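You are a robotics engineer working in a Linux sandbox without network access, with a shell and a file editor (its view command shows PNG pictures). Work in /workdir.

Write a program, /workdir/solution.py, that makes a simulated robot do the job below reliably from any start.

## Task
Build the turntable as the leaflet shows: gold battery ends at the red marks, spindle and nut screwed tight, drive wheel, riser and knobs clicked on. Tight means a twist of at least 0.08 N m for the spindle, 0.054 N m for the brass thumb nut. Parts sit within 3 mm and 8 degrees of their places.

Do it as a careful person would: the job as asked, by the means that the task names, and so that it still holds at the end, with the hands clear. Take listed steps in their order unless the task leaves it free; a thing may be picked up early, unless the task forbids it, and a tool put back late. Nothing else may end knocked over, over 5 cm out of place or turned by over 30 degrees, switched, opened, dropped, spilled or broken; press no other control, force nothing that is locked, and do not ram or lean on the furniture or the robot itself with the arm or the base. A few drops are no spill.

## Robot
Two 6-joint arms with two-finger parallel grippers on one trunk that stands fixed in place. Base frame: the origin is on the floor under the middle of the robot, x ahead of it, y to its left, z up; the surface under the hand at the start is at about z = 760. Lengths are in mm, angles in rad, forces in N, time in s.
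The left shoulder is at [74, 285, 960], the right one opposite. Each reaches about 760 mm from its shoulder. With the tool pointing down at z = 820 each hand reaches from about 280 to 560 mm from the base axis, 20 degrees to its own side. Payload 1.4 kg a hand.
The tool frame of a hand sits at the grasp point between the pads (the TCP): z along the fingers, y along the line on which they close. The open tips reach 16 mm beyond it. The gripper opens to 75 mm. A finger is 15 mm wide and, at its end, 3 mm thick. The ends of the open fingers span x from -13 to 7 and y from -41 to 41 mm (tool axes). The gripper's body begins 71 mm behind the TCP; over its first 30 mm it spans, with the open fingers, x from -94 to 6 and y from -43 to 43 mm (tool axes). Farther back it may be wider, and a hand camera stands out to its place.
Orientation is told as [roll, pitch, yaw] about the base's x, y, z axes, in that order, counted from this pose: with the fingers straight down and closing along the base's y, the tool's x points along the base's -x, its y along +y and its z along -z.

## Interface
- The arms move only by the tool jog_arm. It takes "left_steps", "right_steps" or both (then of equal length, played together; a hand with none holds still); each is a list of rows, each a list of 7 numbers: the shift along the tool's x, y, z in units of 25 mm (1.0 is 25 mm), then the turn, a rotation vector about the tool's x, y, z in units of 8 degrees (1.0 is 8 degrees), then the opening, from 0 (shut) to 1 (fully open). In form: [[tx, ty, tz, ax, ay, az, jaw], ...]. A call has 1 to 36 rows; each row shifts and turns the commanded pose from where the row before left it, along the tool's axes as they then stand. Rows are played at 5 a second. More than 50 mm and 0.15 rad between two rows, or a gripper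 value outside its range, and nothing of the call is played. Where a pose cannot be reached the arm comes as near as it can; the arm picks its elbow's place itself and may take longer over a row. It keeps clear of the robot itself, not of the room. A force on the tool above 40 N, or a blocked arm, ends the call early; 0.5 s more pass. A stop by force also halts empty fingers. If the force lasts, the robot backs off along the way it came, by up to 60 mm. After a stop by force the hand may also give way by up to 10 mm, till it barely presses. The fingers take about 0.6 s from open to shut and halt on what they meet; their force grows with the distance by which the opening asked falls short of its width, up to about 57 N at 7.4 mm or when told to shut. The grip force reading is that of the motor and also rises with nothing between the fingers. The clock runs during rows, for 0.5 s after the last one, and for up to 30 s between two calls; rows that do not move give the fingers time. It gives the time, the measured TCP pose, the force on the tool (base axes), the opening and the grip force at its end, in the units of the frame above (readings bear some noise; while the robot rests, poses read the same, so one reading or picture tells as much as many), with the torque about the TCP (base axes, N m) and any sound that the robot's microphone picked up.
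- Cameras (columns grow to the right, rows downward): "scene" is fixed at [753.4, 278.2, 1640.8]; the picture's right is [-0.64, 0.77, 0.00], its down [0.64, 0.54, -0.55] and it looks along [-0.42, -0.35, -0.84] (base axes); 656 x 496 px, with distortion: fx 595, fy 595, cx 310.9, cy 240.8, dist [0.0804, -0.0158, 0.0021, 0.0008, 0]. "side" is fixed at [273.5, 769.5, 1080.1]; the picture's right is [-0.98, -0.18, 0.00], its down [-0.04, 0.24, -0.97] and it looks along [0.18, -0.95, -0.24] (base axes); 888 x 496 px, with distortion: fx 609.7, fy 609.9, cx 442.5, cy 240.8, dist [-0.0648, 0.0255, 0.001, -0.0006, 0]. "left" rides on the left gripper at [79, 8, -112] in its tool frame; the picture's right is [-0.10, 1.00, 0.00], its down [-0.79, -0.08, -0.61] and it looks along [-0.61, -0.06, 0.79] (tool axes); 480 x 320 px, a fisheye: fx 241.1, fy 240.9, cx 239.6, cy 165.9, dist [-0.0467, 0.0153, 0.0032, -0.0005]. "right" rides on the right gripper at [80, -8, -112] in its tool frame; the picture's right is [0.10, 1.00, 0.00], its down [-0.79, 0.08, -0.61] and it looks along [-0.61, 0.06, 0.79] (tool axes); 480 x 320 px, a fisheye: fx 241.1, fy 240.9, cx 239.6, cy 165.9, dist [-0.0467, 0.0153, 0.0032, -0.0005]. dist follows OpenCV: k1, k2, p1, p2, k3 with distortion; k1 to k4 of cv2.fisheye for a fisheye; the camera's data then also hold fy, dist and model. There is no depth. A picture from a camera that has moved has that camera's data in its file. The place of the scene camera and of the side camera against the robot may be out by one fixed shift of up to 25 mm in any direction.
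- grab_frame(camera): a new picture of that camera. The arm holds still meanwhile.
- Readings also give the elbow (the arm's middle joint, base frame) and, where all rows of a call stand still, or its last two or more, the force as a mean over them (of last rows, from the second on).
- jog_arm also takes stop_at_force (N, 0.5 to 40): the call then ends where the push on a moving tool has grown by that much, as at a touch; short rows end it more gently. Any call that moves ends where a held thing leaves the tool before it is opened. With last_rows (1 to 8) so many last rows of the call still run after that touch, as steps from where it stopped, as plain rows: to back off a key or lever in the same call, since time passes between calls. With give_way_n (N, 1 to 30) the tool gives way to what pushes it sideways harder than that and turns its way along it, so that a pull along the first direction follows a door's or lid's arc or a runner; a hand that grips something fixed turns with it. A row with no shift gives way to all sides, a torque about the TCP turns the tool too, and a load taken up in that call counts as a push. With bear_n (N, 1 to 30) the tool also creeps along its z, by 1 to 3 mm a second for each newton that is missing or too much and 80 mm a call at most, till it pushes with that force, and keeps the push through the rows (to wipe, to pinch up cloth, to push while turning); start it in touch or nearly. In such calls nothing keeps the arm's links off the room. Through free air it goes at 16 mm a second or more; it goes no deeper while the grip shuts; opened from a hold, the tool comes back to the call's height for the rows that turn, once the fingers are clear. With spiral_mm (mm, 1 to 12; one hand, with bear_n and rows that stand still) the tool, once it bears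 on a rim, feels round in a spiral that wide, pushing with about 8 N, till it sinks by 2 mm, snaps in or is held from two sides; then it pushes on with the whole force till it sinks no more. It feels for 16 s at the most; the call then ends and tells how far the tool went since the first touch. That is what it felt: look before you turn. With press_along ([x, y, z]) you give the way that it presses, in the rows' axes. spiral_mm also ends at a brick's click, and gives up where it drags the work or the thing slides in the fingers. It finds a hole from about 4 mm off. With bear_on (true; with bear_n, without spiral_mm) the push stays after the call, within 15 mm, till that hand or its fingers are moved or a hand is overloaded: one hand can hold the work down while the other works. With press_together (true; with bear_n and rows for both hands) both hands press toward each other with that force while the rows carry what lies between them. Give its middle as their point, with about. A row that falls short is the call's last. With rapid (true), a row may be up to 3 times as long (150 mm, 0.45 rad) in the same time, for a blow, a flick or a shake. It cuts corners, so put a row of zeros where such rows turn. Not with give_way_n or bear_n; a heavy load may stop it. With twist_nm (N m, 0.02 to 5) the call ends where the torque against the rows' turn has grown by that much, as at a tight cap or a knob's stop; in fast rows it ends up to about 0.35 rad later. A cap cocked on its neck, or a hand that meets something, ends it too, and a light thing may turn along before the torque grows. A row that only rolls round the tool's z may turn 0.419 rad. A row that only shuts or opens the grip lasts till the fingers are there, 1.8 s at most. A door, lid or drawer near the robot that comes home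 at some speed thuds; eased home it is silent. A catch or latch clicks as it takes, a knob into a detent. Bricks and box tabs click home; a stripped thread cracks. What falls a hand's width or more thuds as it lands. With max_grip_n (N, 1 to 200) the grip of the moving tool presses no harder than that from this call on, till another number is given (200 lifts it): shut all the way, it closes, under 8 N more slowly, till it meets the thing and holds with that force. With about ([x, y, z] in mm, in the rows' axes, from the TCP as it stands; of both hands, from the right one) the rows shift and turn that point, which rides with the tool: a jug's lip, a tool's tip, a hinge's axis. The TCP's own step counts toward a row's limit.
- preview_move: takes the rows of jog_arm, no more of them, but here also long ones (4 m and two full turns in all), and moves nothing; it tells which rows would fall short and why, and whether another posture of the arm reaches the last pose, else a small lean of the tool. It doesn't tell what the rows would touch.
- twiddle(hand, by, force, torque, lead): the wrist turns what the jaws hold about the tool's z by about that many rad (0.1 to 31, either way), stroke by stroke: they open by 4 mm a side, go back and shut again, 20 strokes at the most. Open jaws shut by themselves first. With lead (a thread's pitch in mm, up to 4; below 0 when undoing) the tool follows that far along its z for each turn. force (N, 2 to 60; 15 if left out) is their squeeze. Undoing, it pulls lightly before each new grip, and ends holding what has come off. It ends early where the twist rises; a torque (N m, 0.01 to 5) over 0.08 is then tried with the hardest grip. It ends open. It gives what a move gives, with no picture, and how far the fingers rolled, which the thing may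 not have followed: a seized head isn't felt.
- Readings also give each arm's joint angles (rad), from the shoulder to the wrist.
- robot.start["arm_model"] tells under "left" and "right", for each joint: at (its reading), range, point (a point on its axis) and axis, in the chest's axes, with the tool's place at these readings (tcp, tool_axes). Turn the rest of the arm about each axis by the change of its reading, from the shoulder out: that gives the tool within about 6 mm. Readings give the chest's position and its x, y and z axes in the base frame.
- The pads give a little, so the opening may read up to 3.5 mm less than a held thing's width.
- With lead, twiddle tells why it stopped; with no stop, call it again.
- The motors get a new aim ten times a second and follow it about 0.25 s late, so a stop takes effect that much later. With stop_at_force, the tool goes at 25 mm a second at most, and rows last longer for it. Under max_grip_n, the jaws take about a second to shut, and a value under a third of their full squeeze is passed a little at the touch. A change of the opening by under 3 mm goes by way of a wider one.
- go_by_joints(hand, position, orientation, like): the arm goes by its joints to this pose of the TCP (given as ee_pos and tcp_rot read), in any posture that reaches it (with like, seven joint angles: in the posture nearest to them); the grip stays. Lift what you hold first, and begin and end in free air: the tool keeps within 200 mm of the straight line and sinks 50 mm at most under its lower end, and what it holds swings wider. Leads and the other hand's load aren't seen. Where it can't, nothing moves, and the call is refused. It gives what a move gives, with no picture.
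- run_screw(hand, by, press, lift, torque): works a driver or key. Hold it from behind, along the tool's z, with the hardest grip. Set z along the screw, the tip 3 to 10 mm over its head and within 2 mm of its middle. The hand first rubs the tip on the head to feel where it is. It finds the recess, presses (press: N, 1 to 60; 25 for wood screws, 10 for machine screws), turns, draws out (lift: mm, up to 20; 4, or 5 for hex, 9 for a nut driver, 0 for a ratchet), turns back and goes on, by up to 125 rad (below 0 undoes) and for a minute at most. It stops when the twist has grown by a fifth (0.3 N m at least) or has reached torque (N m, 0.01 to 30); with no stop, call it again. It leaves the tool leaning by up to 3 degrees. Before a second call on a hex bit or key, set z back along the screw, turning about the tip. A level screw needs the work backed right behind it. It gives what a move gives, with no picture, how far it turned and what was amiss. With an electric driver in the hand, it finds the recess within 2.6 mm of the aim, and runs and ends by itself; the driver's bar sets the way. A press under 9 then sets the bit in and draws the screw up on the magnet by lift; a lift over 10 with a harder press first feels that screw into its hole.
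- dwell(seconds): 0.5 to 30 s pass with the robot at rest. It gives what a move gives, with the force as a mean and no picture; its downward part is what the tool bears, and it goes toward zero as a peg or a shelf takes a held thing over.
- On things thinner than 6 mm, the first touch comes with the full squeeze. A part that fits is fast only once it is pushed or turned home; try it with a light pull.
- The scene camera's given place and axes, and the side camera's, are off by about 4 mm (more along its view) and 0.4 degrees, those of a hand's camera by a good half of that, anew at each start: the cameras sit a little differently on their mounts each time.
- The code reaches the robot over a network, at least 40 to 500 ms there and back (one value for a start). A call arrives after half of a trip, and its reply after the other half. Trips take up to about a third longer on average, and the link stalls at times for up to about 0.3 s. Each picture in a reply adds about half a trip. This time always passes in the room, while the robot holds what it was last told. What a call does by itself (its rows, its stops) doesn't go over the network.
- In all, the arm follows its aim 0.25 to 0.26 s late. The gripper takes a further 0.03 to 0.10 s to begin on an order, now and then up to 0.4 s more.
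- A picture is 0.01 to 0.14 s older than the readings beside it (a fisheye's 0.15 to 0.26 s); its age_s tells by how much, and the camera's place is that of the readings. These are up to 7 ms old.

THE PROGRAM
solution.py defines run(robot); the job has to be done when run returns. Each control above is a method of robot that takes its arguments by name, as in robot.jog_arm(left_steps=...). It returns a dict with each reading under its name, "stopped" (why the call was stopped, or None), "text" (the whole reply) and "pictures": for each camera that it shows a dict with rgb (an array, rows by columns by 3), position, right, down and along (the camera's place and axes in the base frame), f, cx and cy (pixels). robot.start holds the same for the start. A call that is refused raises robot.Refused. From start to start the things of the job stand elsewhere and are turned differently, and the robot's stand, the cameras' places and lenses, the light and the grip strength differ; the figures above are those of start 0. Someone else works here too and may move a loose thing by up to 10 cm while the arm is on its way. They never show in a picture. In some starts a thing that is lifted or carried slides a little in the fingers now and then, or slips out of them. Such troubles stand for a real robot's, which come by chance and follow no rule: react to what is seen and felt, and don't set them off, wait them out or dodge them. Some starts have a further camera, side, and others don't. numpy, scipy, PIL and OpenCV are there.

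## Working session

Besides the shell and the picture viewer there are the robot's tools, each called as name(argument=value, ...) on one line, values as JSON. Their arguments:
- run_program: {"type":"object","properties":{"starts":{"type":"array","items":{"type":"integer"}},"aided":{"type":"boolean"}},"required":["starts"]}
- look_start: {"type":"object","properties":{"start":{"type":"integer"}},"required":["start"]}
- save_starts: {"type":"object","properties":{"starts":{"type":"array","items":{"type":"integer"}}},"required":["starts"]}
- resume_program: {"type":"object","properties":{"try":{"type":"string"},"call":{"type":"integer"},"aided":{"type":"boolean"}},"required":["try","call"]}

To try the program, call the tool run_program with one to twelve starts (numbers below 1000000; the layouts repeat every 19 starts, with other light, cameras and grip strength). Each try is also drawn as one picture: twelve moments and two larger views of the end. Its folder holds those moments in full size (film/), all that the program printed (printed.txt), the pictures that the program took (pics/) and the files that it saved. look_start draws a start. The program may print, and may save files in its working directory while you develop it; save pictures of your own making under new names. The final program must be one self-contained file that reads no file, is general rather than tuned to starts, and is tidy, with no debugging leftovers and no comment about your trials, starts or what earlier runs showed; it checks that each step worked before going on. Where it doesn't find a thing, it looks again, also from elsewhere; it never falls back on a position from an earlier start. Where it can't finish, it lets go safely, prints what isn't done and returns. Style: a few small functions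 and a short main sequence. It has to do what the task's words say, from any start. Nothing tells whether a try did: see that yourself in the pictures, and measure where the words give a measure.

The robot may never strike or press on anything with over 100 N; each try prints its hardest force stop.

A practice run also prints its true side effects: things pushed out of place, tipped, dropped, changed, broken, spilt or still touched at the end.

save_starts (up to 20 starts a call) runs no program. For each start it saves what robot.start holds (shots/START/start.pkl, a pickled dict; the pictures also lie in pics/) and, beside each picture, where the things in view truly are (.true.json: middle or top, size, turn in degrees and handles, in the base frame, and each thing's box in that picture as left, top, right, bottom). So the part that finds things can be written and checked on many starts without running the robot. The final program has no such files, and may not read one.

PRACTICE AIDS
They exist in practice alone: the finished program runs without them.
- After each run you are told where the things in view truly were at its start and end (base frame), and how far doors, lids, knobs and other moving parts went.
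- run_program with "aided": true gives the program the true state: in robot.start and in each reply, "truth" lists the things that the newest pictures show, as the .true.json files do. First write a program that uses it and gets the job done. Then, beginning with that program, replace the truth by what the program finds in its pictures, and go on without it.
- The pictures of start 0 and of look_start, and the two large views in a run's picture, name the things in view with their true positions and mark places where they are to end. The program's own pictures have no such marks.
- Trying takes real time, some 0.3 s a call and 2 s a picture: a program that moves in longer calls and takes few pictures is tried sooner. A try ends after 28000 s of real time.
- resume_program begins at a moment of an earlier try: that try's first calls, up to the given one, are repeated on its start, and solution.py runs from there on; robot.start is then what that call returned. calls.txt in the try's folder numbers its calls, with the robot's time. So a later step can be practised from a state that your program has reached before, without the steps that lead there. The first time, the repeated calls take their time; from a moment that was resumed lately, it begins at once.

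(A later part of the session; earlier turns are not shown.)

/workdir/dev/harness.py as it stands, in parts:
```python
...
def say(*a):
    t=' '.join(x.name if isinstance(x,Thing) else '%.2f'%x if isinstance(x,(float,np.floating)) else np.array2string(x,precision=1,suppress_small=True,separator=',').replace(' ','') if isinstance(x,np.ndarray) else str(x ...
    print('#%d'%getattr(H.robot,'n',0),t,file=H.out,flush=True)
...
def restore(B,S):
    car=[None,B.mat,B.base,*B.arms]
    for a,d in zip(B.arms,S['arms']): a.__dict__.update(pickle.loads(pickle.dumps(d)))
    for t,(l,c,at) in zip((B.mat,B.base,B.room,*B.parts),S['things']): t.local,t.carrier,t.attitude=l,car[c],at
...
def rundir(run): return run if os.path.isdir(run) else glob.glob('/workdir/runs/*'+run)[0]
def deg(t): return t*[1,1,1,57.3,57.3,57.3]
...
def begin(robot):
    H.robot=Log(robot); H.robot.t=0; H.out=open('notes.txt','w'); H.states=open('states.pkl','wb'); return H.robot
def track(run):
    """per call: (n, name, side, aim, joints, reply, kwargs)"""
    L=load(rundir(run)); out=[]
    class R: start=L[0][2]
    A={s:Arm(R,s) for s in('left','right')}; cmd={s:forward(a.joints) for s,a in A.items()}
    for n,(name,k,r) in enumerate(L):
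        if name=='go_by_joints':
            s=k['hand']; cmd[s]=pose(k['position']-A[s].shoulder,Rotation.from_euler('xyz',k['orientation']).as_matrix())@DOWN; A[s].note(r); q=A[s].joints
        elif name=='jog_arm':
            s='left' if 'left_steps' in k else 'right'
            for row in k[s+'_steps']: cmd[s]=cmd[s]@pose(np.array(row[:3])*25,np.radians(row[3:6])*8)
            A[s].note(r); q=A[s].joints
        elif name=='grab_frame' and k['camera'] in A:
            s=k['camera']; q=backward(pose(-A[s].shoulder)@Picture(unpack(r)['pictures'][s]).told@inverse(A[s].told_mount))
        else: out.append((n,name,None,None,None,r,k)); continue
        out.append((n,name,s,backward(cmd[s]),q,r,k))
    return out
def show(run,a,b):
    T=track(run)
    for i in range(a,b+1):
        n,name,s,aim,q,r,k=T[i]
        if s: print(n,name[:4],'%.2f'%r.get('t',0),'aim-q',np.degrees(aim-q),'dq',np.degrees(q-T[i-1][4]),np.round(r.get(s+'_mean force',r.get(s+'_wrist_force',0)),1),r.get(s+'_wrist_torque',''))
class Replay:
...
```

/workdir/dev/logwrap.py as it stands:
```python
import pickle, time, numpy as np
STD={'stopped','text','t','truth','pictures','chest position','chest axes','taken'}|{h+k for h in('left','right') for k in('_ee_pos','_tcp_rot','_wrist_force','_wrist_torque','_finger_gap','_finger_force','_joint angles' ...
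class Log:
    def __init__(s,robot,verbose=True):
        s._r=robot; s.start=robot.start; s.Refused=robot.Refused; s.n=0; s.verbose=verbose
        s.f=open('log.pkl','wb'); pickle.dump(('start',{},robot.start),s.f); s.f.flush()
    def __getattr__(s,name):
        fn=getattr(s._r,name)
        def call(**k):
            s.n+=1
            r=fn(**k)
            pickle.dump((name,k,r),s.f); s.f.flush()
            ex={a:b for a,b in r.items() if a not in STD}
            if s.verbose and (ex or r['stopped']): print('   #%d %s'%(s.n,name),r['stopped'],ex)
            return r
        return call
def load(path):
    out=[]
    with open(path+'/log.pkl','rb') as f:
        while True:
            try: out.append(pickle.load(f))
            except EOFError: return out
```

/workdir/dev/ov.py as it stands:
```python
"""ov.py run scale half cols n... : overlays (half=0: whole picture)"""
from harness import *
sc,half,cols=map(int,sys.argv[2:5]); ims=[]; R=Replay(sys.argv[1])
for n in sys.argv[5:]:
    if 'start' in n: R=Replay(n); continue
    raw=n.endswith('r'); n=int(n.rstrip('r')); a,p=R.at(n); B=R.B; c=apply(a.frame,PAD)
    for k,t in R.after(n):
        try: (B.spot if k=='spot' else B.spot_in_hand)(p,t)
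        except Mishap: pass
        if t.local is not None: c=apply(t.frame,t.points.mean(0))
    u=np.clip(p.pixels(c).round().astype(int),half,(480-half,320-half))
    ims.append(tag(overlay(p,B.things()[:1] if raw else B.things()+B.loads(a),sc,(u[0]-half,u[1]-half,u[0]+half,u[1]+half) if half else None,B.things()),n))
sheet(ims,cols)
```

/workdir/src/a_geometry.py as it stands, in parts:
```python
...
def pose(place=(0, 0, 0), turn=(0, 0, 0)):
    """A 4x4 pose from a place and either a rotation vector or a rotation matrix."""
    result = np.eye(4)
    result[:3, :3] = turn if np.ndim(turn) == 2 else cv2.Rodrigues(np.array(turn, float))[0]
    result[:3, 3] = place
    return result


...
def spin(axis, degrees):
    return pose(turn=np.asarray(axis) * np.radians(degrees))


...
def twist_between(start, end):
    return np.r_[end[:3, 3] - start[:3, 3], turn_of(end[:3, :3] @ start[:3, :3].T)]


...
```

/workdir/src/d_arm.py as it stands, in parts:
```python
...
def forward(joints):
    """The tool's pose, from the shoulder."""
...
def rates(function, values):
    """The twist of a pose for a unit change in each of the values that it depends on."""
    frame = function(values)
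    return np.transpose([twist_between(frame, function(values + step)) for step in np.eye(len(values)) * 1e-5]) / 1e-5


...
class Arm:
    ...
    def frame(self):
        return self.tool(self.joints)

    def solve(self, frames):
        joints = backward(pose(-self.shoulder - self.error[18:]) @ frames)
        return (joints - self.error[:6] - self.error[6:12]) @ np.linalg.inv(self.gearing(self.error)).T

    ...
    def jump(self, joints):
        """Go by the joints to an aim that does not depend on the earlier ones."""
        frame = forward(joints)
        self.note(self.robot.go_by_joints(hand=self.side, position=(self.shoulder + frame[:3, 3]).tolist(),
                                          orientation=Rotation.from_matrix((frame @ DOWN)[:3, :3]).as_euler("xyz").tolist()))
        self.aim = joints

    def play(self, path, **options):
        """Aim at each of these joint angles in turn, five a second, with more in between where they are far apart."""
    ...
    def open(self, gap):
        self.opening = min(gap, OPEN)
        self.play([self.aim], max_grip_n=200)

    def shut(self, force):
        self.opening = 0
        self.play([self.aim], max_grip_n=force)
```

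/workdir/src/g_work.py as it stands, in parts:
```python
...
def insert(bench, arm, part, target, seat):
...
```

```bash
cd /workdir && grep -h entered runs/009_*/notes.txt | cut -d' ' -f3- | tr '\n' ';'; echo; sed -n '/PLAN motor/,$p' runs/009_start0/notes.txt | cut -c1-170; echo; sed -n '/PLAN board/,$p' runs/009_start2/notes.txt | cut -c1-140; tail -5 runs/009_start12/notes.txt
```

```text
roller 0 -0.92;roller 0 -2.40;roller 0 -0.77;roller 0 -1.21;battery 0 -1.07;battery 0 -1.92;battery 0 -0.45;board 0 8.82;board 1 7.79;board 2 1.63;motor 0 3.13;motor 1 -0.39;wheel 0 2.25;spindle 0 -0.95;roller 0 -0.55;roller 0 -0.82;roller 0 -0.22;roller 0 14.02;roller 1 0.40;battery 0 1.14;battery 0 -0.43;battery 0 -0.36;board 0 6.89;board 1 0.35;roller 0 -0.57;roller 0 -0.90;roller 0 -0.43;roller 0 -0.64;battery 0 -0.78;battery 0 -0.32;battery 0 0.71;board 0 7.77;board 1 6.83;board 2 6.47;board 3 7.59;board 4 7.31;
#252 PLAN motor 7 right (20, -50) base (20, 20) t=366
#254   look r 0.65 278 [-1.2,0.4,4.,0.1,0.1,-0.7] base [-0.1,0.1,0.]
#254   spot 0.80 128 [0.4,0.,0.,0.,0.,0.]
#255   settle 0 [0.7,-0.5,1.]
#256   shut 22.80 20.90 [-0.3,-0.,-0.8,-0.1,0.,0.2]
#257   look r 0.50 359 [-0.1,0.3,-0.6,0.4,-0.,0.3] base [-0.1,0.1,0.]
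#257   spot 0.69 100 [0.3,0.2,0.,0.,0.,-0.]
#260   look r 0.73 1450 [2.7,-1.1,-1.9,-0.2,-0.5,0.3] base [0.3,0.1,0.]
#260   inhand 0.65 95 [0.,0.,0.,-0.,0.,-0.] free [2.1,1.9,-2.1,1.9,-1.7,0.]
#263   settle 2 [1.4,1.1,1.5]
#264   look r 0.74 1536 [0.5,-1.1,-0.8,-0.,0.1,0.] base [0.2,-0.,0.]
#264   inhand 0.59 102 [0.,0.,0.,-0.,0.,-0.] free [-0.5,-0.1,-0.2,-0.9,0.9,-0.1]
#278   settle 14 [1.2,0.4,4.6]
#279 entered motor 0 3.13
#283   settle 2 [-0.8,-0.1,-0.6]
#284   look r 0.73 1551 [-0.6,0.4,-0.3,0.,0.1,-0.] base [-0.1,0.,-0.1]
#284   inhand 0.54 98 [0.,0.,0.,-0.,0.,0.] free [0.3,0.7,-0.8,-0.1,-0.,0.]
#285   settle 1 [-0.3,-0.2,-0.5]
#286 entered motor 1 -0.39
#288   press 8 [0.4,-1.,-1.3,0.1,-0.2,-0.1]
#291   look r 0.75 1511 [-0.7,1.4,0.3,0.,-0.1,0.2] base [0.1,0.,-0.]
#291   spot 0.84 77 [-0.1,-0.6,0.,0.,-0.,-0.]
#291   TRUTH [0.2,-0.4,-0.5] 32.00 0 [779.0, 804.0]
#292 PLAN wheel 8 right (20, -40) base (20, 30) t=421
#294   look r 0.61 988 [-0.6,1.4,1.2,0.5,0.1,-0.] base [1.,0.6,-0.]
#294   spot 1.00 170 [-0.1,0.2,0.,0.,0.,0.]
#297   settle 2 [0.3,0.7,0.8]
#298   shut 28.40 21.10 [1.1,-1.1,0.1,-0.2,-0.2,-0.2]
#299   look r 0.54 900 [0.1,-0.6,-0.2,-0.,-0.1,0.3] base [1.,0.6,-0.]
#299   spot 0.98 122 [0.4,0.2,0.,0.,0.,-0.]
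#302   look r 0.74 1464 [0.4,-1.5,-1.1,-0.3,0.,-0.5] base [0.3,-0.,0.]
#302   inhand 0.98 116 [0.,0.,0.,-0.,0.,0.] free [-0.6,-0.1,0.3,-0.5,3.9,-0.]
#306   settle 3 [-0.5,-1.,1.1]
#307   look r 0.73 1499 [0.4,-0.3,-0.5,-0.,-0.,-0.1] base [0.3,-0.1,0.]
#307   inhand 1.00 119 [0.,0.,0.,0.,-0.,0.] free [0.,0.2,-0.2,-0.6,1.6,0.]
#309   settle 2 [1.4,0.8,5.7]
#310 entered wheel 0 2.25
#311   ! jog_arm None {'heard': 'snap'}
#312   press 15 [0.7,-0.7,-3.4,0.2,-0.3,-0.1]
#315   look r 0.75 1557 [-1.3,2.1,-0.2,0.1,0.1,0.3] base [0.2,0.,0.]
#315   spot 0.99 152 [-0.1,-0.,0.,0.,-0.,-0.]
#315   TRUTH [0.,0.,0.8] -18.00 0 [796.0, 806.0]
#316 PLAN spindle 9 right (10, 10) base (10, 30) t=455
#318   look r 0.72 1475 [-0.7,1.1,-0.3,0.1,0.,-0.1] base [-0.3,0.1,-0.1]
#318   spot 0.56 124 [4.9,1.5,0.,0.,0.,30.1]
#321   settle 2 [-0.2,-0.4,-0.4]
#322   shut 6.60 49.10 [0.7,0.,1.1,0.1,-0.3,-0.]
#323   look r 0.71 1378 [0.6,-1.5,0.5,0.1,-0.3,-0.3] base [-0.4,0.3,0.3]
#323   spot 0.68 93 [-4.6,-2.4,0.,0.,0.,0.5]
#326   look r 0.69 1727 [-1.2,0.2,-0.3,-0.3,0.,0.1] base [-0.1,0.4,-0.2]
#326   inhand 0.82 87 [0.,0.,0.,0.,-0.,-0.] free [1.5,0.5,-1.8,0.6,-0.4,7.]
#333   settle 6 [-0.9,-1.4,0.2]
#334   look r 0.69 1724 [-0.8,0.4,-1.2,-0.1,0.1,0.3] base [0.1,0.,-0.2]
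#334   inhand 0.73 95 [0.,0.,0.,0.,0.,0.] free [0.9,-0.3,-0.5,-1.4,-2.1,7.4]
#336   settle 2 [2.,1.7,7.5]
#337 entered spindle 0 -0.95
#339   press 4 [0.5,1.,-3.,0.4,-0.8,-0.]
#339 swing 90 -70
#340 stroke 0 5.30 0.06 [0.8,1.2,4.8] [-0.1,2.5,-0.8,1.4,0.1,-0.8]
#342   look r 0.73 1585 [-0.4,0.4,1.1,0.,-0.,-0.] base [-0.5,0.7,0.1]
#342   TRUTH [0.6,-0.7,-0.2] 110.00 0 [787.0, 847.0]
#358   settle 14 [0.5,-0.2,-1.2]
#359   shut 6.60 48.10 [-1.1,-1.,0.5,-0.3,0.3,0.2]
#360 stroke 1 5.15 0.05 [0.6,1.3,6.3] [-0.1,2.6,-1.2,1.8,-0.3,-0.9]
#362   look r 0.71 1587 [0.9,0.,0.2,0.1,-0.2,-0.1] base [-0.7,1.6,0.1]
#362   TRUTH [1.5,-3.4,0.9] -51.00 0 [787.0, 847.0]
#369   settle 5 [1.8,1.1,2.]
#370   shut 6.60 32.60 [-1.4,-0.3,-0.3,-0.,0.4,0.]
#371 stroke 2 6.55 -0.01 [0.8,0.1,5.1] [0.,2.9,-1.7,2.,0.3,-0.8]
#373   look r 0.72 1589 [-0.6,-0.2,-0.2,-0.1,0.1,0.1] base [-0.7,1.3,0.1]
#373   TRUTH [0.3,-0.2,-1.1] 154.00 0 [786.0, 846.0]
#380   settle 5 [3.3,4.3,5.8]
#381   shut 0.00 0.00 [-2.2,1.8,-0.6,0.2,0.5,0.3]
#382 stroke 3 -1.45 0.02 [1.7,-1.1,-0.4] [0.3,1.9,-2.5,4.6,1.2,0.2]
#384   look r 0.67 1576 [0.4,0.5,0.2,0.,-0.2,0.2] base [-1.8,2.4,0.4]
#384   TRUTH [-11.5,2.,8.5] 154.00 0 [786.0, 846.0]
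#391   settle 5 [2.1,1.3,2.4]
#392   shut 6.90 38.20 [-0.7,-0.2,-0.2,-0.1,0.1,-0.]
#393 stroke 4 -1.74 0.00 [-2.9,-1.3,2.3] [-0.,2.9,-1.7,2.,0.6,-0.7]
#395   look r 0.71 1589 [0.1,-0.,0.1,0.1,-0.,-0.3] base [-0.8,1.2,0.1]
#395   TRUTH [0.1,0.1,7.1] -7.00 0 [786.0, 846.0]
#402   settle 5 [2.7,2.3,0.9]
#403   shut 5.90 37.60 [-1.9,1.3,1.,-0.,0.3,0.1]
#404   ! jog_arm stopped in row 6 (right hand): the held thing left the tool; the commanded pose is now the measured one {'stopped in row 6 (right hand)': 'the held thing

#172 PLAN board 6 right (10, 0) base (10, 0) t=236
#175   look r 0.75 1000 [3.1,1.5,3.8,1.1,-0.3,-0.3] base [1.1,0.3,-0.]
#175   spot 0.90 133 [0.3,0.5,0.,0.,0.,0.4]
#185   settle 9 [-0.6,-0.3,-0.4]
#186   shut 39.00 24.00 [1.2,-0.2,0.9,-0.1,-0.3,0.]
#187   look r 0.76 851 [0.4,0.6,-0.6,0.,-0.1,0.] base [1.,0.7,-0.1]
#187   spot 0.93 95 [0.1,-0.,0.,0.,-0.,-0.5]
#190   look r 0.77 1863 [-0.8,-3.2,-1.7,-1.5,-0.4,0.1] base [0.2,0.1,-0.1]
#190   inhand 0.95 162 [0.,-0.,0.,0.,-0.,0.] free [0.7,-0.1,-1.3,0.3,1.5,-0.4]
#196   settle 5 [1.1,-1.2,-1.7]
#197   look r 0.77 1803 [0.9,0.,-0.1,0.,-0.,0.1] base [0.2,0.1,-0.1]
#197   inhand 0.75 161 [-0.,-0.,0.,0.,0.,-0.] free [1.2,0.1,-2.3,0.4,3.,-0.]
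#199   settle 2 [1.1,1.2,4.2]
#200 entered board 0 7.77
#206   settle 4 [0.6,-0.6,-0.3]
#207   look r 0.77 1830 [2.,-1.4,-0.4,-0.,0.1,-0.3] base [0.3,0.2,-0.1]
#207   inhand 0.85 124 [0.,0.,0.,-0.,0.,-0.] free [0.6,-0.1,-1.3,0.2,1.8,-0.6]
#221   settle 14 [0.6,1.6,7.3]
#222 entered board 1 6.83
#228   settle 4 [0.1,0.5,0.4]
#229   look r 0.78 1838 [-0.,-0.4,-0.9,-0.1,-0.,-0.] base [0.3,0.2,-0.1]
#229   inhand 0.80 157 [-0.,0.,0.,-0.,-0.,0.] free [0.7,0.1,-1.7,0.4,2.8,-0.4]
#229   settle 0 [1.,1.1,3.5]
#230 entered board 2 6.47
#232   settle 0 [-0.7,-0.8,-0.2]
#233   look r 0.77 1843 [0.2,0.3,1.8,0.3,0.1,-0.] base [0.3,0.3,-0.1]
#233   inhand 0.94 155 [-0.,0.,0.,-0.,0.,0.] free [0.9,-0.,-1.4,0.1,1.2,-0.7]
#236   settle 3 [2.,2.2,7.8]
#237 entered board 3 7.59
#239   settle 0 [1.,-0.2,0.]
#240   look r 0.77 1809 [-0.4,0.,-0.7,-0.,0.,0.] base [0.3,0.3,-0.1]
#240   inhand 0.85 156 [0.,0.,0.,-0.,0.,-0.] free [0.8,-0.,-1.4,0.1,1.8,-0.9]
#244   settle 4 [0.5,0.6,2.2]
#245 entered board 4 7.31
#242   spot 0.96 140 [0.1,0.4,0.,-0.,-0.,0.4]
#242   TRUTH [-2.2,-0.7,1.5] -90.00 2 [780.0, 806.0]
#243 PLAN motor 7 left (-10, -10) base (-10, 60) t=329
#246   look l 0.64 1103 [1.7,3.,-0.8,0.3,0.2,0.] base [0.3,0.3,-0.1]
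#246   spot 0.39 93 [-0.5,-0.1,0.,0.,0.,-0.]
```

```bash
cd /workdir/dev; python3 -c "
from harness import *
show('009_start0',343,349); show('009_start0',374,382)
T=track('009_start0'); print([(n,T[n][5]['right_finger_gap'],T[n][5]['right_finger_force']) for n in(340,341,343,344,345,374,375,376)])
print(T[340][5]['text'])
for run in('009_start0','009_start12','009_start2'):
    R=Replay(run); T=track(run); B=R.B; N=[l.split() for l in open(rundir(run)+'/notes.txt') if 'entered board' in l]
    for l in N:
        n=int(l[0][1:]); st=[x for x in R.S if x[0]>=n][0]; pre=[x for x in R.S if x[0]<n][-1]; restore(B,pre[3]); p=B.parts[6]; a=p.carrier; o=[]
        for m in(n-1,n,n+2):
            a.joints=T[m][4]; o.append(deg(twist_between(B.base.frame@p.site,p.frame)))
        print(run,n,o[0][:3],o[1],o[2][:3] if float(l[4])<3 else '')
"; python3 ov.py 009_start0 3 80 3 318 323 342 362 373 384 395 009_start12 246 246r >/dev/null
```

```text
343 jog_ 496.00 aim-q [-0.05  0.28 -0.38  0.33 -0.12 -0.1 ] dq [ 0.09  0.18 -0.26  0.18  0.07 -0.05] [-0.2 -0.1  0. ] [0.03, 0.0, 0.0]
344 jog_ 501.80 aim-q [ 0.32  0.17 -1.73  1.5   0.32  0.39] dq [  3.22   1.42  -2.21  -8.12  19.11 155.79] [-0.3 -0.2  0.1] [0.01, -0.04, -0.03]
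345 jog_ 503.20 aim-q [ 0.15 -0.6  -0.27 -0.4   0.5   0.34] dq [ 0.16 -0.36 -1.46 -0.38 -0.18  0.05] [3.4 3.3 0.7] [0.0, 0.05, -0.01]
346 jog_ 504.30 aim-q [ 0.12  1.6  -2.08  1.08  0.29  0.32] dq [ 0.04 -0.05  1.8   0.29  0.21  0.01] [1.8 0.7 0.1] [-0.02, 0.01, -0.01]
347 jog_ 505.30 aim-q [ 0.17  1.55 -2.09  0.34 -0.3   0.17] dq [-0.05  0.04  0.01 -1.28 -0.58  0.15] [-1.7 -1.7 -0.3] [-0.01, 0.01, 0.0]
348 jog_ 506.30 aim-q [ 0.14  1.53 -2.23  1.17 -0.29  0.2 ] dq [ 0.02  0.02  0.14 -0.17 -0.   -0.02] [0.5 0.7 0.1] [0.01, 0.03, -0.01]
349 jog_ 507.40 aim-q [ 0.14  1.57 -2.34  1.27 -0.29  0.21] dq [ 0.01 -0.03  0.11 -0.08 -0.   -0.01] [1.7 1.1 0.9] [0.02, 0.0, -0.05]
374 jog_ 549.00 aim-q [-0.05  0.73 -1.97  1.11  0.03  0.02] dq [-0.02 -0.24  1.29 -0.49  0.11 -0.05] [2.6 1.8 0.6] [0.0, 0.0, 0.02]
375 jog_ 554.60 aim-q [ 0.23  0.34 -2.49  1.88  0.39  0.4 ] dq [  3.39   2.01  -3.61  -7.38  19.35 155.66] [ 2.3  2.8 -0.2] [-0.03, -0.02, -0.07]
376 jog_ 555.60 aim-q [ 0.26  0.54 -2.56  1.09  0.4   0.21] dq [-0.03 -1.71  0.07 -2.05 -0.01  0.19] [4.7 3.6 0.8] [-0.05, 0.05, 0.01]
377 jog_ 556.70 aim-q [ 0.2   1.87 -2.84  1.51  0.35  0.17] dq [0.05 0.01 0.28 0.25 0.05 0.04] [-2.7 -3.6 -1.2] [0.01, -0.01, -0.02]
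378 jog_ 557.80 aim-q [ 0.17  1.95 -2.95  1.51  0.28  0.19] dq [ 0.04  0.07  0.11 -0.1   0.06 -0.02] [1.1 1.  0.2] [-0.01, 0.02, 0.02]
379 jog_ 558.80 aim-q [ 0.17  2.13 -2.85  1.35  0.32  0.28] dq [ 0.    0.05 -0.1   0.2  -0.04 -0.09] [-2.9 -1.  -0.1] [0.0, 0.0, -0.03]
380 jog_ 560.00 aim-q [ 0.14  1.96 -2.39  1.28  0.36  0.25] dq [ 0.03  0.5  -0.45  0.27 -0.04  0.03] [1.2 0.1 1. ] [-0.01, 0.0, -0.04]
381 jog_ 561.50 aim-q [-0.02  1.84 -2.26  1.05 -0.1   0.21] dq [ 0.16  0.12 -0.13  0.23  0.47  0.03] [-0.1  0.1  0.3] [0.0, 0.07, 0.0]
382 jog_ 567.60 aim-q [ 0.31  1.87 -2.46  4.57  1.25  0.22] dq [  -4.01    0.67    1.7     8.    -20.8  -156.84] [ 1.7 -1.1 -0.4] [0.04, 0.02, 0.02]
[(340, 6.6, 49.5), (341, 6.6, 49.4), (343, 19.8, 0.0), (344, 19.8, 0.0), (345, 19.8, 0.1), (374, 19.8, 0.1), (375, 19.8, 0.1), (376, 19.8, 0.1)]
t: 492.7
left_ee_pos: [280.1, 423.9, 1029.3]
left_tcp_rot: [0.016, -0.03, 0.003]
left_wrist_force: [-0.2, 0.9, 0.4]
left_wrist_torque: [0.01, 0.02, -0.01]
left_finger_gap: 20.1
left_finger_force: 0.0
left_joint angles: [-0.44, 0.061, 0.0, 1.562, 1.485, 1.573, -0.435]
left_elbow: [93.0, 314.9, 1224.0]
right_ee_pos: [467.8, -1.0, 845.0]
right_tcp_rot: [0.03, -0.191, -1.213]
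right_wrist_force: [0.8, 1.2, 4.8]
right_wrist_torque: [-0.08, 0.09, 0.06]
right_finger_gap: 6.6
right_finger_force: 49.5
right_joint angles: [0.613, 1.035, 0.0, 0.792, 1.333, 1.761, 1.826]
right_elbow: [262.0, -158.0, 1095.0]
right joints allow a turn about the tool's z of: [0.175, -0.349]
chest position: [-0.2, -0.1, 960.1]
chest axes: [[1.0, 0.0, 0.0001], [0.0, 1.0, 0.0], [-0.0001, 0.0, 1.0]]
009_start0 233 [ 2.31  1.25 13.11] [ 1.23  1.07  8.82  0.82 -0.02  0.11] 
009_start0 238 [0.55 0.2  9.49] [ 0.78 -0.7   7.79  0.79 -0.16  0.01] 
009_start0 246 [ 2.    0.99 12.18] [-0.18 -0.88  1.63 -0.04 -0.41 -0.12] [ 0.34 -1.79  2.42]
009_start12 230 [0.58 0.77 8.34] [ 0.94  1.15  6.89  0.29 -1.15 -0.21] 
009_start12 237 [ 0.34  1.08 10.28] [-1.47  1.13  0.35 -0.22 -0.49  0.56] [-2.28  2.02  0.76]
009_start2 200 [ 1.07  1.17 11.21] [ 1.7   1.58  7.77  0.92  0.46 -0.23] 
009_start2 222 [ 0.58  1.58 14.27] [ 1.15  0.54  6.83  0.73  0.49 -0.35] 
009_start2 230 [ 1.11  1.3  10.03] [ 1.83  0.22  6.47  0.57  0.   -0.24] 
009_start2 237 [ 2.    2.19 14.8 ] [ 2.11 -0.2   7.59  0.49  0.26 -0.3 ] Traceback (most recent call last):
  File "<string>", line 9, in <module>
    n=int(l[0][1:]); st=[x for x in R.S if x[0]>=n][0]; pre=[x for x in R.S if x[0]<n][-1]; restore(B,pre[3]); p=B.parts[6]; a=p.carrier; o=[]
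                        ~~~~~~~~~~~~~~~~~~~~~~~~~~~^^^
IndexError: list index out of range
```

View /workdir/v/a.png

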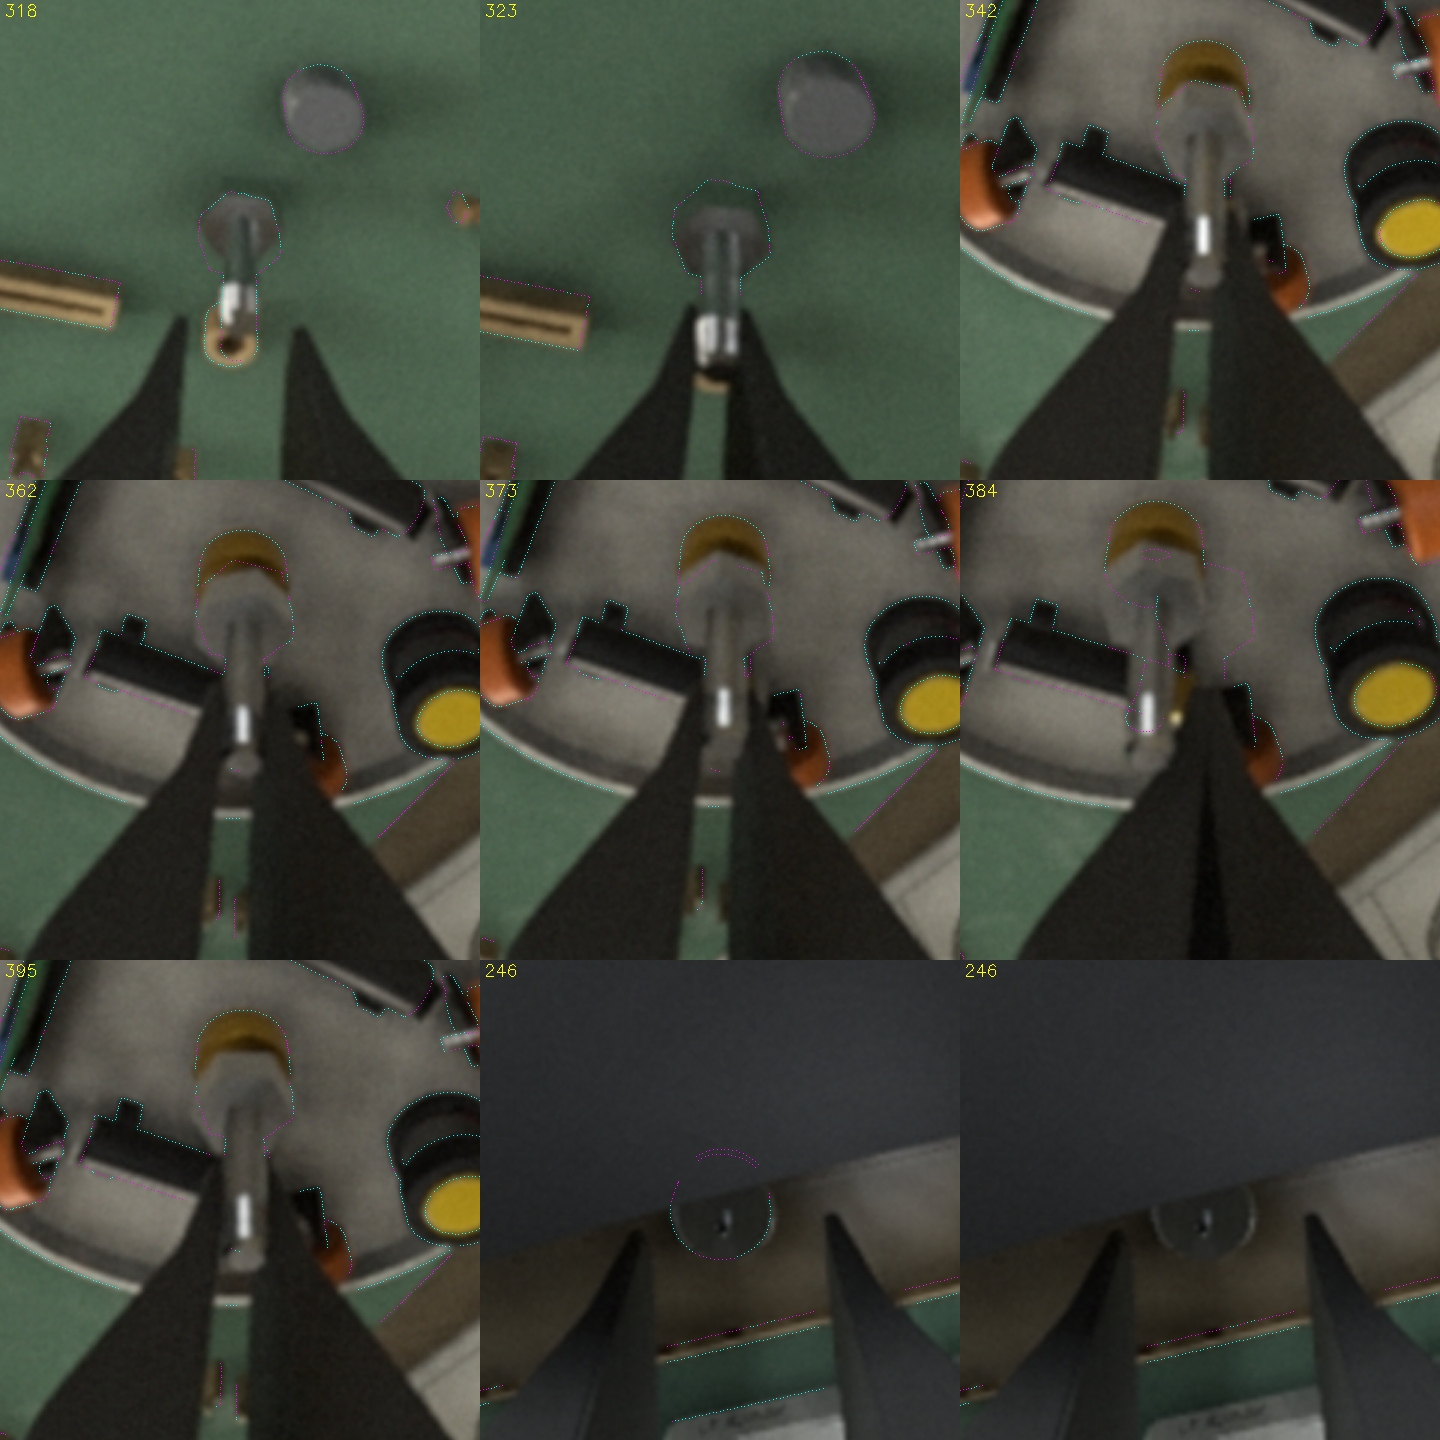

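```bash
cd /workdir/dev; cat > t22.py <<'E'
from harness import *
for run in sys.argv[1:]:
    T=track(run); print(run); acc=[]
    for i,(n,name,s,aim,q,r,k) in enumerate(T):
        if name=='jog_arm' and s=='right':
            acc.append(np.r_[np.degrees(aim-q),deg(twist_between(forward(q),forward(aim))),np.degrees(q[2])])
            if len(acc)==16: m=np.median(acc,0); print(n,m[:6],m[6:9].round(1),m[9:12],m[12].round()); acc=[]
E
python3 t22.py 009_start0 009_start2; head -c 1500 ../runs/009_start0/calls.txt | tail -c 700
```

```text
009_start0
31 [-0.13  0.56  0.07 -0.32  0.09 -0.22] [ 0.5 -0.  -3. ] [ 0.    0.15 -0.13] -13.0
50 [-0.14  0.04  0.43 -0.47  0.22  0.04] [ 0.2 -0.9 -0. ] [ 0.11  0.16 -0.03] -47.0
68 [-0.17 -0.67 -0.52  0.2   0.26  0.25] [ 3.1 -0.4  8.3] [ 0.47 -0.82  0.12] -36.0
87 [-0.08 -0.38 -0.21  0.31  0.39  0.58] [-0.   0.5  3.5] [ 0.41 -0.07  0.58] -16.0
106 [ 0.06  0.43  0.04 -0.14  0.06  0.26] [-0.2 -0.1 -3.2] [-0.09  0.03  0.24] -27.0
127 [-0.09 -0.64  0.17 -0.04  0.03  0.17] [-1.3 -0.7  3.7] [ 0.05 -0.26  0.12] -19.0
148 [ 0.07  0.29 -0.02 -0.01 -0.03  0.01] [-0.8  0.8 -1.7] [-0.04  0.22  0.01] 9.0
192 [ 0.2   0.45 -0.22  0.27 -0.   -0.03] [-0.1  1.5 -2.6] [-0.    0.24  0.06] 15.0
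210 [ 0.13  1.09 -1.09  0.55  0.07 -0.38] [-1.2  1.9 -3.7] [-0.06  0.58 -0.14] -37.0
230 [ 0.04  0.97 -1.06  0.59  0.46  0.07] [-1.1  1.3 -3.1] [0.07 0.69 0.08] -40.0
248 [ 0.09  0.94 -0.61  0.19 -0.12 -0.06] [-0.9  0.4 -4.4] [-0.32  0.26 -0.09] -40.0
270 [ 0.14 -0.45 -0.44  0.03 -0.21 -0.21] [1.3 2.1 7.7] [ 0.32 -0.62 -0.02] -46.0
287 [ 0.14 -0.42  0.15 -0.1  -0.07 -0.23] [1.1 2.3 4.8] [ 0.37 -0.59 -0.08] -46.0
309 [ 0.1   0.29 -0.47  0.01  0.03  0.04] [ 0.2  1.6 -0.7] [ 0.06 -0.36  0.11] -45.0
330 [ 0.08 -0.43 -0.13 -0.1   0.01 -0.2 ] [2.3 0.9 3. ] [-0.06 -0.72  0.02] -42.0
348 [-0.04  0.54 -0.86  0.54  0.06 -0.08] [ 0.8  0.6 -1. ] [-0.09  0.12 -0.07] -46.0
365 [ 0.09  1.16 -1.86  0.84 -0.22  0.15] [ 1.   1.1 -2.9] [-0.32  0.13  0.21] -46.0
382 [ 0.13  1.85 -2.52  1.42  0.3   0.21] [ 0.4  2.1 -3.6] [-0.15  0.38  0.39] -46.0
400 [ 0.15  0.81 -1.99  1.37  0.33  0.15] [-0.5  2.6  0. ] [0.04 0.38 0.32] -44.0
009_start2
55 [ 0.12  0.6   0.27 -0.54  0.3  -0.33] [-1.5  1.9 -5.6] [-0.01  0.37 -0.15] -20.0
74 [-0.12  0.43  0.08  0.03 -0.32 -0.2 ] [-0.1 -1.5 -1.4] [-0.34 -0.02 -0.33] -21.0
96 [ 0.02  0.5   0.06 -0.07 -0.03  0.03] [-2.2  0.2 -4.4] [-0.12  0.36  0.1 ] -34.0
115 [-0.05 -1.13  0.3  -0.43 -0.01  0.12] [2.1 2.1 8.7] [ 0.99 -0.7   0.08] -27.0
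178 [ 0.27 -0.06  0.23 -0.1  -0.    0.03] [-1.   1.1 -0.1] [-0.09 -0.04  0.27] 5.0
196 [ 0.2  -0.99  0.17 -0.15 -0.08  0.05] [1.  1.6 5.6] [ 0.08 -0.54  0.19] 17.0
214 [ 0.39 -0.99  0.61 -0.38 -0.18 -0.09] [-1.1  2.8  5.9] [ 0.48 -0.57  0.27] -40.0
231 [ 0.34 -0.91  0.43 -0.28 -0.02  0.01] [-1.6  2.9  6.5] [ 0.61 -0.54  0.19] -40.0

44 70.2 s jog_arm
45 70.5 s grab_frame
46 74.7 s jog_arm
47 75.0 s grab_frame
48 77.0 s jog_arm
49 78.0 s jog_arm
50 79.0 s jog_arm
51 80.1 s jog_arm
52 81.1 s jog_arm
53 82.2 s jog_arm
54 83.2 s jog_arm
55 84.2 s jog_arm
56 85.3 s jog_arm
57 86.3 s jog_arm
58 87.3 s jog_arm
59 88.3 s jog_arm
60 89.3 s jog_arm
61 90.5 s jog_arm
62 91.7 s jog_arm
63 93.3 s jog_arm
64 93.6 s grab_frame
65 95.5 s jog_arm
66 98.9 s jog_arm
67 99.2 s grab_frame
68 100.8 s jog_arm
69 101.8 s jog_arm
70 102.8 s jog_arm
71 103.8 s jog_arm
72 105.0 s jog_arm
73 105.9 s jog_arm
74 106.3 s grab_frame
75 107.7 s jog_arm
76 108.7 s jog_arm
77 109.7 s jog_arm
78 110.8 s jog_arm
79 113.1 s jog_arm
80 115.3 s jog_arm
81 11
```

```bash
cd /workdir/dev; cat > t23.py <<'E'
from harness import *
# true aim-q from the force reading vs tracked
for run in sys.argv[1:]:
    T=track(run); print(run); acc=[]
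    for i,(n,name,s,aim,q,r,k) in enumerate(T):
        if name=='jog_arm' and s=='right':
            J=rates(forward,q); w=np.r_[r['right_wrist_force'],np.array(r['right_wrist_torque'])*1000]; d=-J.T@w/STIFFNESS
            acc.append(np.r_[np.degrees(aim-q-d),deg(twist_between(forward(q+d),forward(aim))),np.degrees(q[2])])
            if len(acc)==14: m=np.mean(acc,0); print(n,m[:6],m[6:9].round(1),m[9:12],m[12].round()); acc=[]
E
python3 t23.py 009_start0; python3 - <<'E'
from harness import *
T=track('009_start0')
for n in(404,405): print(T[n][1],T[n][5]['t'],np.degrees(T[n][3]-T[n][4]))
for n in(343,344,345,346,375,376,377): print(n,np.degrees(T[n][3]).round(2),np.degrees(T[n][4]).round(2),np.degrees(T[n][5]['right_joint angles']).round(1),T[n][5].get('taken'))
print([ (j['range']) for j in load(rundir('009_start0'))[0][2]['arm_model']['right']['joints']])
E
```

```text
009_start0
29 [-0.08  0.36  0.06  0.37 -0.   -0.06] [-1.4 -2.1 -3. ] [-0.5   0.59 -0.09] -16.0
44 [-0.14 -0.33  0.45  0.98 -0.02  0.  ] [-3.  -4.6 -0.6] [-0.73  0.81 -0.15] -48.0
60 [-0.12  0.01 -0.29 -0.83  0.44  0.14] [4.7 1.1 0.3] [ 0.63 -0.99  0.07] -37.0
77 [-0.07 -0.45 -0.42 -0.8   0.29  0.15] [5.1 4.4 6.3] [ 1.27 -1.21  0.13] -22.0
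95 [-0.04 -0.17 -0.11 -0.07  0.02  0.03] [0.3 1.8 2.5] [ 0.57 -0.14 -0.01] -24.0
112 [ 0.02  0.44  0.3   1.79 -0.03  0.45] [-9.8 -4.  -6.7] [-1.09  2.29  0.45] -25.0
129 [ 0.05 -0.74 -0.03 -1.77  0.35  0.1 ] [7.3 5.2 5.5] [ 1.35 -2.01  0.21] -16.0
148 [ 0.07 -0.11 -0.23 -0.04 -0.05 -0.06] [1.1 1.9 1.7] [ 0.32 -0.29 -0.01] 5.0
189 [ 0.17 -0.02 -0.48 -0.16 -0.04  0.05] [3.3 3.2 1.7] [ 0.43 -0.64  0.23] 16.0
205 [ 0.26  1.12 -1.06  1.13  0.42 -0.37] [-3.9  1.9 -5. ] [-0.23  1.23 -0.06] -37.0
224 [ 0.19  0.58 -0.76  0.24  0.19 -0.16] [ 0.2  2.1 -1.4] [0.03 0.15 0.03] -24.0
239 [ 0.03  0.18 -0.82 -0.51  0.21 -0.14] [3.9 4.2 1. ] [ 0.86 -0.8  -0.1 ] -40.0
258 [ 0.08  0.56 -0.45  0.64 -0.19 -0.06] [-2.1 -0.7 -2.9] [-0.51  0.53 -0.  ] -27.0
274 [ 0.05 -0.19 -0.29 -0.5  -0.34 -0.05] [3.6 1.8 3.1] [ 0.29 -0.98 -0.13] -47.0
289 [ 0.1   0.08 -0.34 -0.85 -0.02 -0.15] [3.6 3.7 0.8] [ 0.65 -0.92 -0.05] -46.0
309 [ 0.19  0.04 -0.52  0.06 -0.09 -0.11] [0.8 2.5 2.9] [ 0.26 -0.37  0.06] -21.0
328 [ 0.09 -0.03 -0.27 -0.06  0.03 -0.17] [1.5 1.  0.8] [ 0.11 -0.34 -0.07] -19.0
344 [-0.05  0.07 -1.16 -1.14  0.29 -0.47] [7.7 6.2 4. ] [ 1.59 -1.69 -0.49] -47.0
358 [ 0.06  1.03 -1.66  1.34 -0.18  0.04] [-0.5 -0.4 -2.5] [-0.56  0.45  0.07] -46.0
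374 [ 0.03  0.89 -2.23  1.39  0.17 -0.33] [1.4 1.7 1.7] [ 0.07  0.07 -0.3 ] -45.0
389 [ 0.1   1.11 -2.38  0.82  0.23  0.15] [2.8 4.1 0.4] [ 0.47 -0.25  0.28] -45.0
404 [-0.08  1.04 -2.16  2.15 -0.96 -9.68] [ 0.6  2.1 -0.1] [ 0.77  0.23 -9.76] -44.0
jog_arm 606.5 [  -3.11    1.32    0.84   15.32  -16.73 -137.31]
go_by_joints 607.5 [-0.19  0.03  0.19 -0.25 -0.03  0.07]
343 [  35.12   59.37  -44.68  -13.58  -11.02 -104.56] [  35.17   59.09  -44.3   -13.91  -10.9  -104.46] [ 35.2  59.    0.   45.9  76.  100.9 104.5] None
344 [ 38.7   60.69 -48.23 -20.53   8.54  51.72] [ 38.38  60.51 -46.5  -22.03   8.22  51.33] [ 38.4  60.6   0.   43.3  68.1  81.8 -51.3] None
345 [ 38.7   59.56 -48.23 -22.81   8.54  51.72] [ 38.54  60.15 -47.96 -22.41   8.04  51.38] [ 38.6  60.    0.   42.4  67.4  82.  -51.4] None
346 [ 38.7   61.71 -48.23 -21.04   8.54  51.72] [ 38.58  60.11 -46.16 -22.12   8.25  51.39] [ 38.5  60.1   0.   43.8  68.   81.7 -51.4] None
375 [ 38.82  60.85 -48.52 -20.35   8.52  51.69] [ 38.59  60.5  -46.03 -22.23   8.13  51.29] [ 38.6  60.5   0.   43.9  67.9  81.8 -51.3] None
376 [ 38.82  59.33 -48.52 -23.19   8.52  51.69] [ 38.56  58.79 -45.96 -24.27   8.12  51.48] [ 38.6  58.7   0.   44.2  65.6  82.  -51.5] None
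377 [ 38.82  60.67 -48.52 -22.52   8.52  51.69] [ 38.61  58.8  -45.68 -24.03   8.17  51.52] [ 38.6  58.8   0.   44.3  66.   81.9 -51.5] NoneTraceback (most recent call last):
  File "<stdin>", line 5, in <module>
KeyError: 'joints'
```

```bash
cd /workdir/dev; sed -i 's/^def track(run):/def track(run,nd=12):/; s/for row in k\[s+._steps.\]: cmd/for row in np.round(k[s+"_steps"],nd): cmd/' harness.py; python3 - <<'E'
from harness import *
for nd in(12,4,3,2):
    T=track('009_start0',nd); print(nd,[np.degrees(np.mean([T[n][3]-T[n][4] for n in range(a,b)],0)).round(1).tolist() for a,b in((220,246),(345,359),(376,381),(397,403))])
E
cat > /workdir/solution.py <<'E'
import sys; sys.path.insert(0,'/workdir/dev')
from harness import *
def run(robot):
    robot=begin(robot); l=Arm(robot,'left'); a=Arm(robot,'right'); l.jump(l.home)
    F=pose((467,0,860)); hold=spin(Y,170)@pose(-PAD)
    arc=lambda s,e:a.solve(np.array([F@spin(Z,x)@hold for x in np.linspace(s,e,2+abs(e-s)//7)]))
    def rp(t): say(t,np.degrees(a.aim-a.joints),'elbow',np.degrees(a.joints[2]),deg(twist_between(forward(a.joints),forward(a.aim))))
    a.jump(arc(110,-30)[0]); rp('jump')
    for i in range(4):
        a.play(arc(110,-30)); rp('cw'); a.play(arc(-30,110)); rp('ccw')
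    a.play([a.aim]*10); rp('still'); q=a.aim
    for i in range(2): a.play([q+np.radians([0,1,0,2,0,0]),q]*8); rp('wiggle')
    a.jump(q); rp('jump')
    for i in range(3): a.open(30); rp('open'); a.shut(20); rp('shut')
    for i in range(3):
        for j in range(3): a.play([q+np.radians([0,-1,0,-2,0,0])]); a.play([q])
        rp('calls')
E
```

```text
12 [[0.1, 0.8, -0.7, 0.3, 0.1, -0.1], [0.1, 1.0, -1.7, 0.8, -0.2, 0.2], [0.2, 1.7, -2.7, 1.3, 0.3, 0.2], [0.2, 0.6, -2.4, 1.4, 0.2, 0.1]]
4 [[0.1, 0.7, -0.7, 0.3, 0.1, -0.1], [0.1, 1.0, -1.7, 0.8, -0.2, 0.2], [0.2, 1.7, -2.7, 1.3, 0.3, 0.2], [0.2, 0.6, -2.3, 1.4, 0.2, 0.1]]
3 [[0.1, 0.9, -0.8, 0.4, 0.1, -0.1], [0.2, 1.1, -1.8, 0.8, -0.2, 0.1], [0.3, 1.8, -2.8, 1.4, 0.4, 0.2], [0.2, 0.8, -2.5, 1.5, 0.2, 0.2]]
2 [[0.2, 1.4, -1.5, 0.6, 0.9, -1.3], [0.2, 0.8, -1.0, 0.1, 0.6, -1.5], [0.2, 1.3, -1.5, 0.5, 1.1, -2.3], [0.2, -0.1, -0.8, 0.5, 1.0, -2.8]]
```

run_program(starts=[0], aided=true)

```text
start 0: the program ran to its end; ended at 88 s after 38 calls; force stops 0; side effects: none; picture: runs/010_start0/film.png
truly, at the start (base frame, mm): roller middle [532.0, -142.0, 783.0], turned -90.0 degrees; roller middle [532.0, -198.0, 783.0], turned -90.0 degrees; roller middle [532.0, -254.0, 783.0], turned -90.0 degrees; roller middle [532.0, -310.0, 783.0], turned -90.0 degrees; battery middle [378.0, -141.0, 779.0], turned -90.0 degrees; battery middle [378.0, -193.0, 779.0], turned -90.0 degrees; circuit board middle [456.0, -312.0, 784.0], turned -90.0 degrees; motor middle [492.0, -431.0, 772.0], turned -37.0 degrees; ball bearing middle [358.0, 140.0, 780.0], turned -90.0 degrees; turntable platter middle [480.0, 210.0, 782.0], turned -90.0 degrees; spacer washer middle [358.0, 195.0, 779.0],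 turned -90.0 degrees; drive wheel middle [458.0, -197.0, 774.0], turned -90.0 degrees; spindle middle [411.0, -262.0, 799.0], turned -171.0 degrees; brass thumb nut middle [317.0, 164.0, 766.0], turned -115.0 degrees; display riser middle [334.0, 288.0, 786.0], turned 95.0 degrees; control knob middle [378.0, -250.0, 776.0], turned -90.0 degrees
truly, at the end (base frame, mm): roller middle [532.0, -142.0, 783.0], turned -90.0 degrees; roller middle [532.0, -198.0, 783.0], turned -90.0 degrees; roller middle [532.0, -254.0, 783.0], turned -90.0 degrees; roller middle [532.0, -310.0, 783.0], turned -90.0 degrees; battery middle [378.0, -141.0, 779.0], turned -90.0 degrees; battery middle [378.0, -193.0, 779.0], turned -90.0 degrees; circuit board middle [456.0, -312.0, 784.0], turned -90.0 degrees; motor middle [492.0, -431.0, 772.0], turned -37.0 degrees; ball bearing middle [358.0, 140.0, 780.0], turned -90.0 degrees; turntable platter middle [480.0, 210.0, 782.0], turned -90.0 degrees; spacer washer middle [358.0, 195.0, 779.0], turned -90.0 degrees; drive wheel middle [458.0, -197.0, 774.0], turned -90.0 degrees; spindle middle [411.0, -262.0, 799.0], turned -171.0 degrees; brass thumb nut middle [317.0, 164.0, 766.0], turned -115.0 degrees; display riser middle [334.0, 288.0, 786.0], turned 95.0 degrees; control knob middle [378.0, -250.0, 776.0], turned -90.0 degrees
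```

```bash
cd /workdir; cat runs/010_*/notes.txt
```

```text
#2 jump [-0.1,0.5,-0.,0.2,0.5,0.5] elbow -58.62 [-1.1,-0.3,-4.1,0.1,0.7,0.4]
#3 cw [-0.3,0.2,-1.2,0.7,-0.2,-0.5] elbow -57.36 [2.8,-1.3,3.3,0.1,-0.4,-0.8]
#4 ccw [0.3,0.4,0.1,0.1,0.3,0.5] elbow -58.72 [-2.6,2.2,-3.8,-0.1,0.5,0.8]
#5 cw [-0.3,-0.3,1.1,-0.7,-0.3,-0.2] elbow -59.62 [1.5,-2.5,-1.8,-0.2,-0.1,-0.5]
#6 ccw [0.3,0.3,-1.3,0.7,0.3,0.5] elbow -57.33 [-0.9,4.,3.,0.4,-0.1,0.9]
#7 cw [-0.1,0.6,-1.1,0.8,-0.5,-0.4] elbow -57.46 [1.5,-2.1,-0.5,-0.5,-0.1,-0.6]
#8 ccw [0.4,-0.1,-0.4,0.4,0.3,0.2] elbow -58.26 [-2.1,3.3,2.7,0.3,0.,0.6]
#9 cw [-0.2,0.7,-1.2,0.6,-0.3,-0.3] elbow -57.35 [2.3,-1.4,-0.7,-0.2,-0.1,-0.5]
#10 ccw [0.3,1.1,-1.8,1.1,0.3,0.3] elbow -56.91 [-1.9,2.5,-1.9,-0.1,0.5,0.6]
#11 still [0.3,0.9,-1.5,0.9,0.2,0.3] elbow -57.21 [-1.7,2.5,-1.7,-0.1,0.4,0.6]
#12 wiggle [0.1,0.5,-1.9,0.6,0.2,0.1] elbow -56.77 [1.9,3.3,3.8,0.6,-0.5,0.2]
#13 wiggle [0.,0.3,0.2,-0.1,0.1,0.] elbow -58.84 [-0.8,0.,-3.6,-0.2,0.4,0.1]
#14 jump [0.1,0.4,0.1,-0.,0.1,0.] elbow -58.79 [-1.2,0.1,-4.1,-0.2,0.5,0.1]
#15 open [0.,0.2,-0.9,0.3,0.2,0.1] elbow -57.77 [0.6,1.7,2.1,0.4,-0.2,0.2]
#16   shut 0.00 0.00 [-0.4,0.8,-1.7,-0.1,0.2,0.2]
#16 shut [-0.,-0.4,-0.2,-0.,0.1,0.] elbow -58.48 [1.,0.9,3.8,0.5,-0.4,0.]
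#17 open [0.,-0.1,-0.6,0.3,0.2,0.] elbow -58.03 [0.7,1.2,3.6,0.4,-0.3,0.]
#18   shut 0.00 0.00 [1.,0.4,0.3,0.2,-0.1,-0.]
#18 shut [0.1,-0.3,-0.2,0.2,0.1,0.] elbow -58.45 [-0.3,0.8,3.3,0.3,-0.1,0.1]
#19 open [0.1,0.1,-1.7,0.9,0.2,0.] elbow -56.96 [1.3,2.1,6.9,0.6,-0.5,0.1]
#20   shut 0.00 0.10 [0.9,0.8,3.9,0.2,-0.4,0.]
#20 shut [0.,0.,-0.8,0.4,0.2,0.] elbow -57.91 [0.4,1.3,3.,0.4,-0.2,0.1]
#26 calls [-0.1,-0.1,0.4,0.1,0.1,0.1] elbow -59.11 [-1.1,-1.3,-1.1,-0.2,0.4,0.1]
#32 calls [0.,0.1,-0.6,0.3,0.2,0.1] elbow -58.11 [0.1,0.8,1.6,0.2,-0.,0.1]
#38 calls [0.1,0.8,-2.4,1.1,0.1,0.1] elbow -56.31 [1.7,2.1,3.2,0.3,-0.3,0.2]
```

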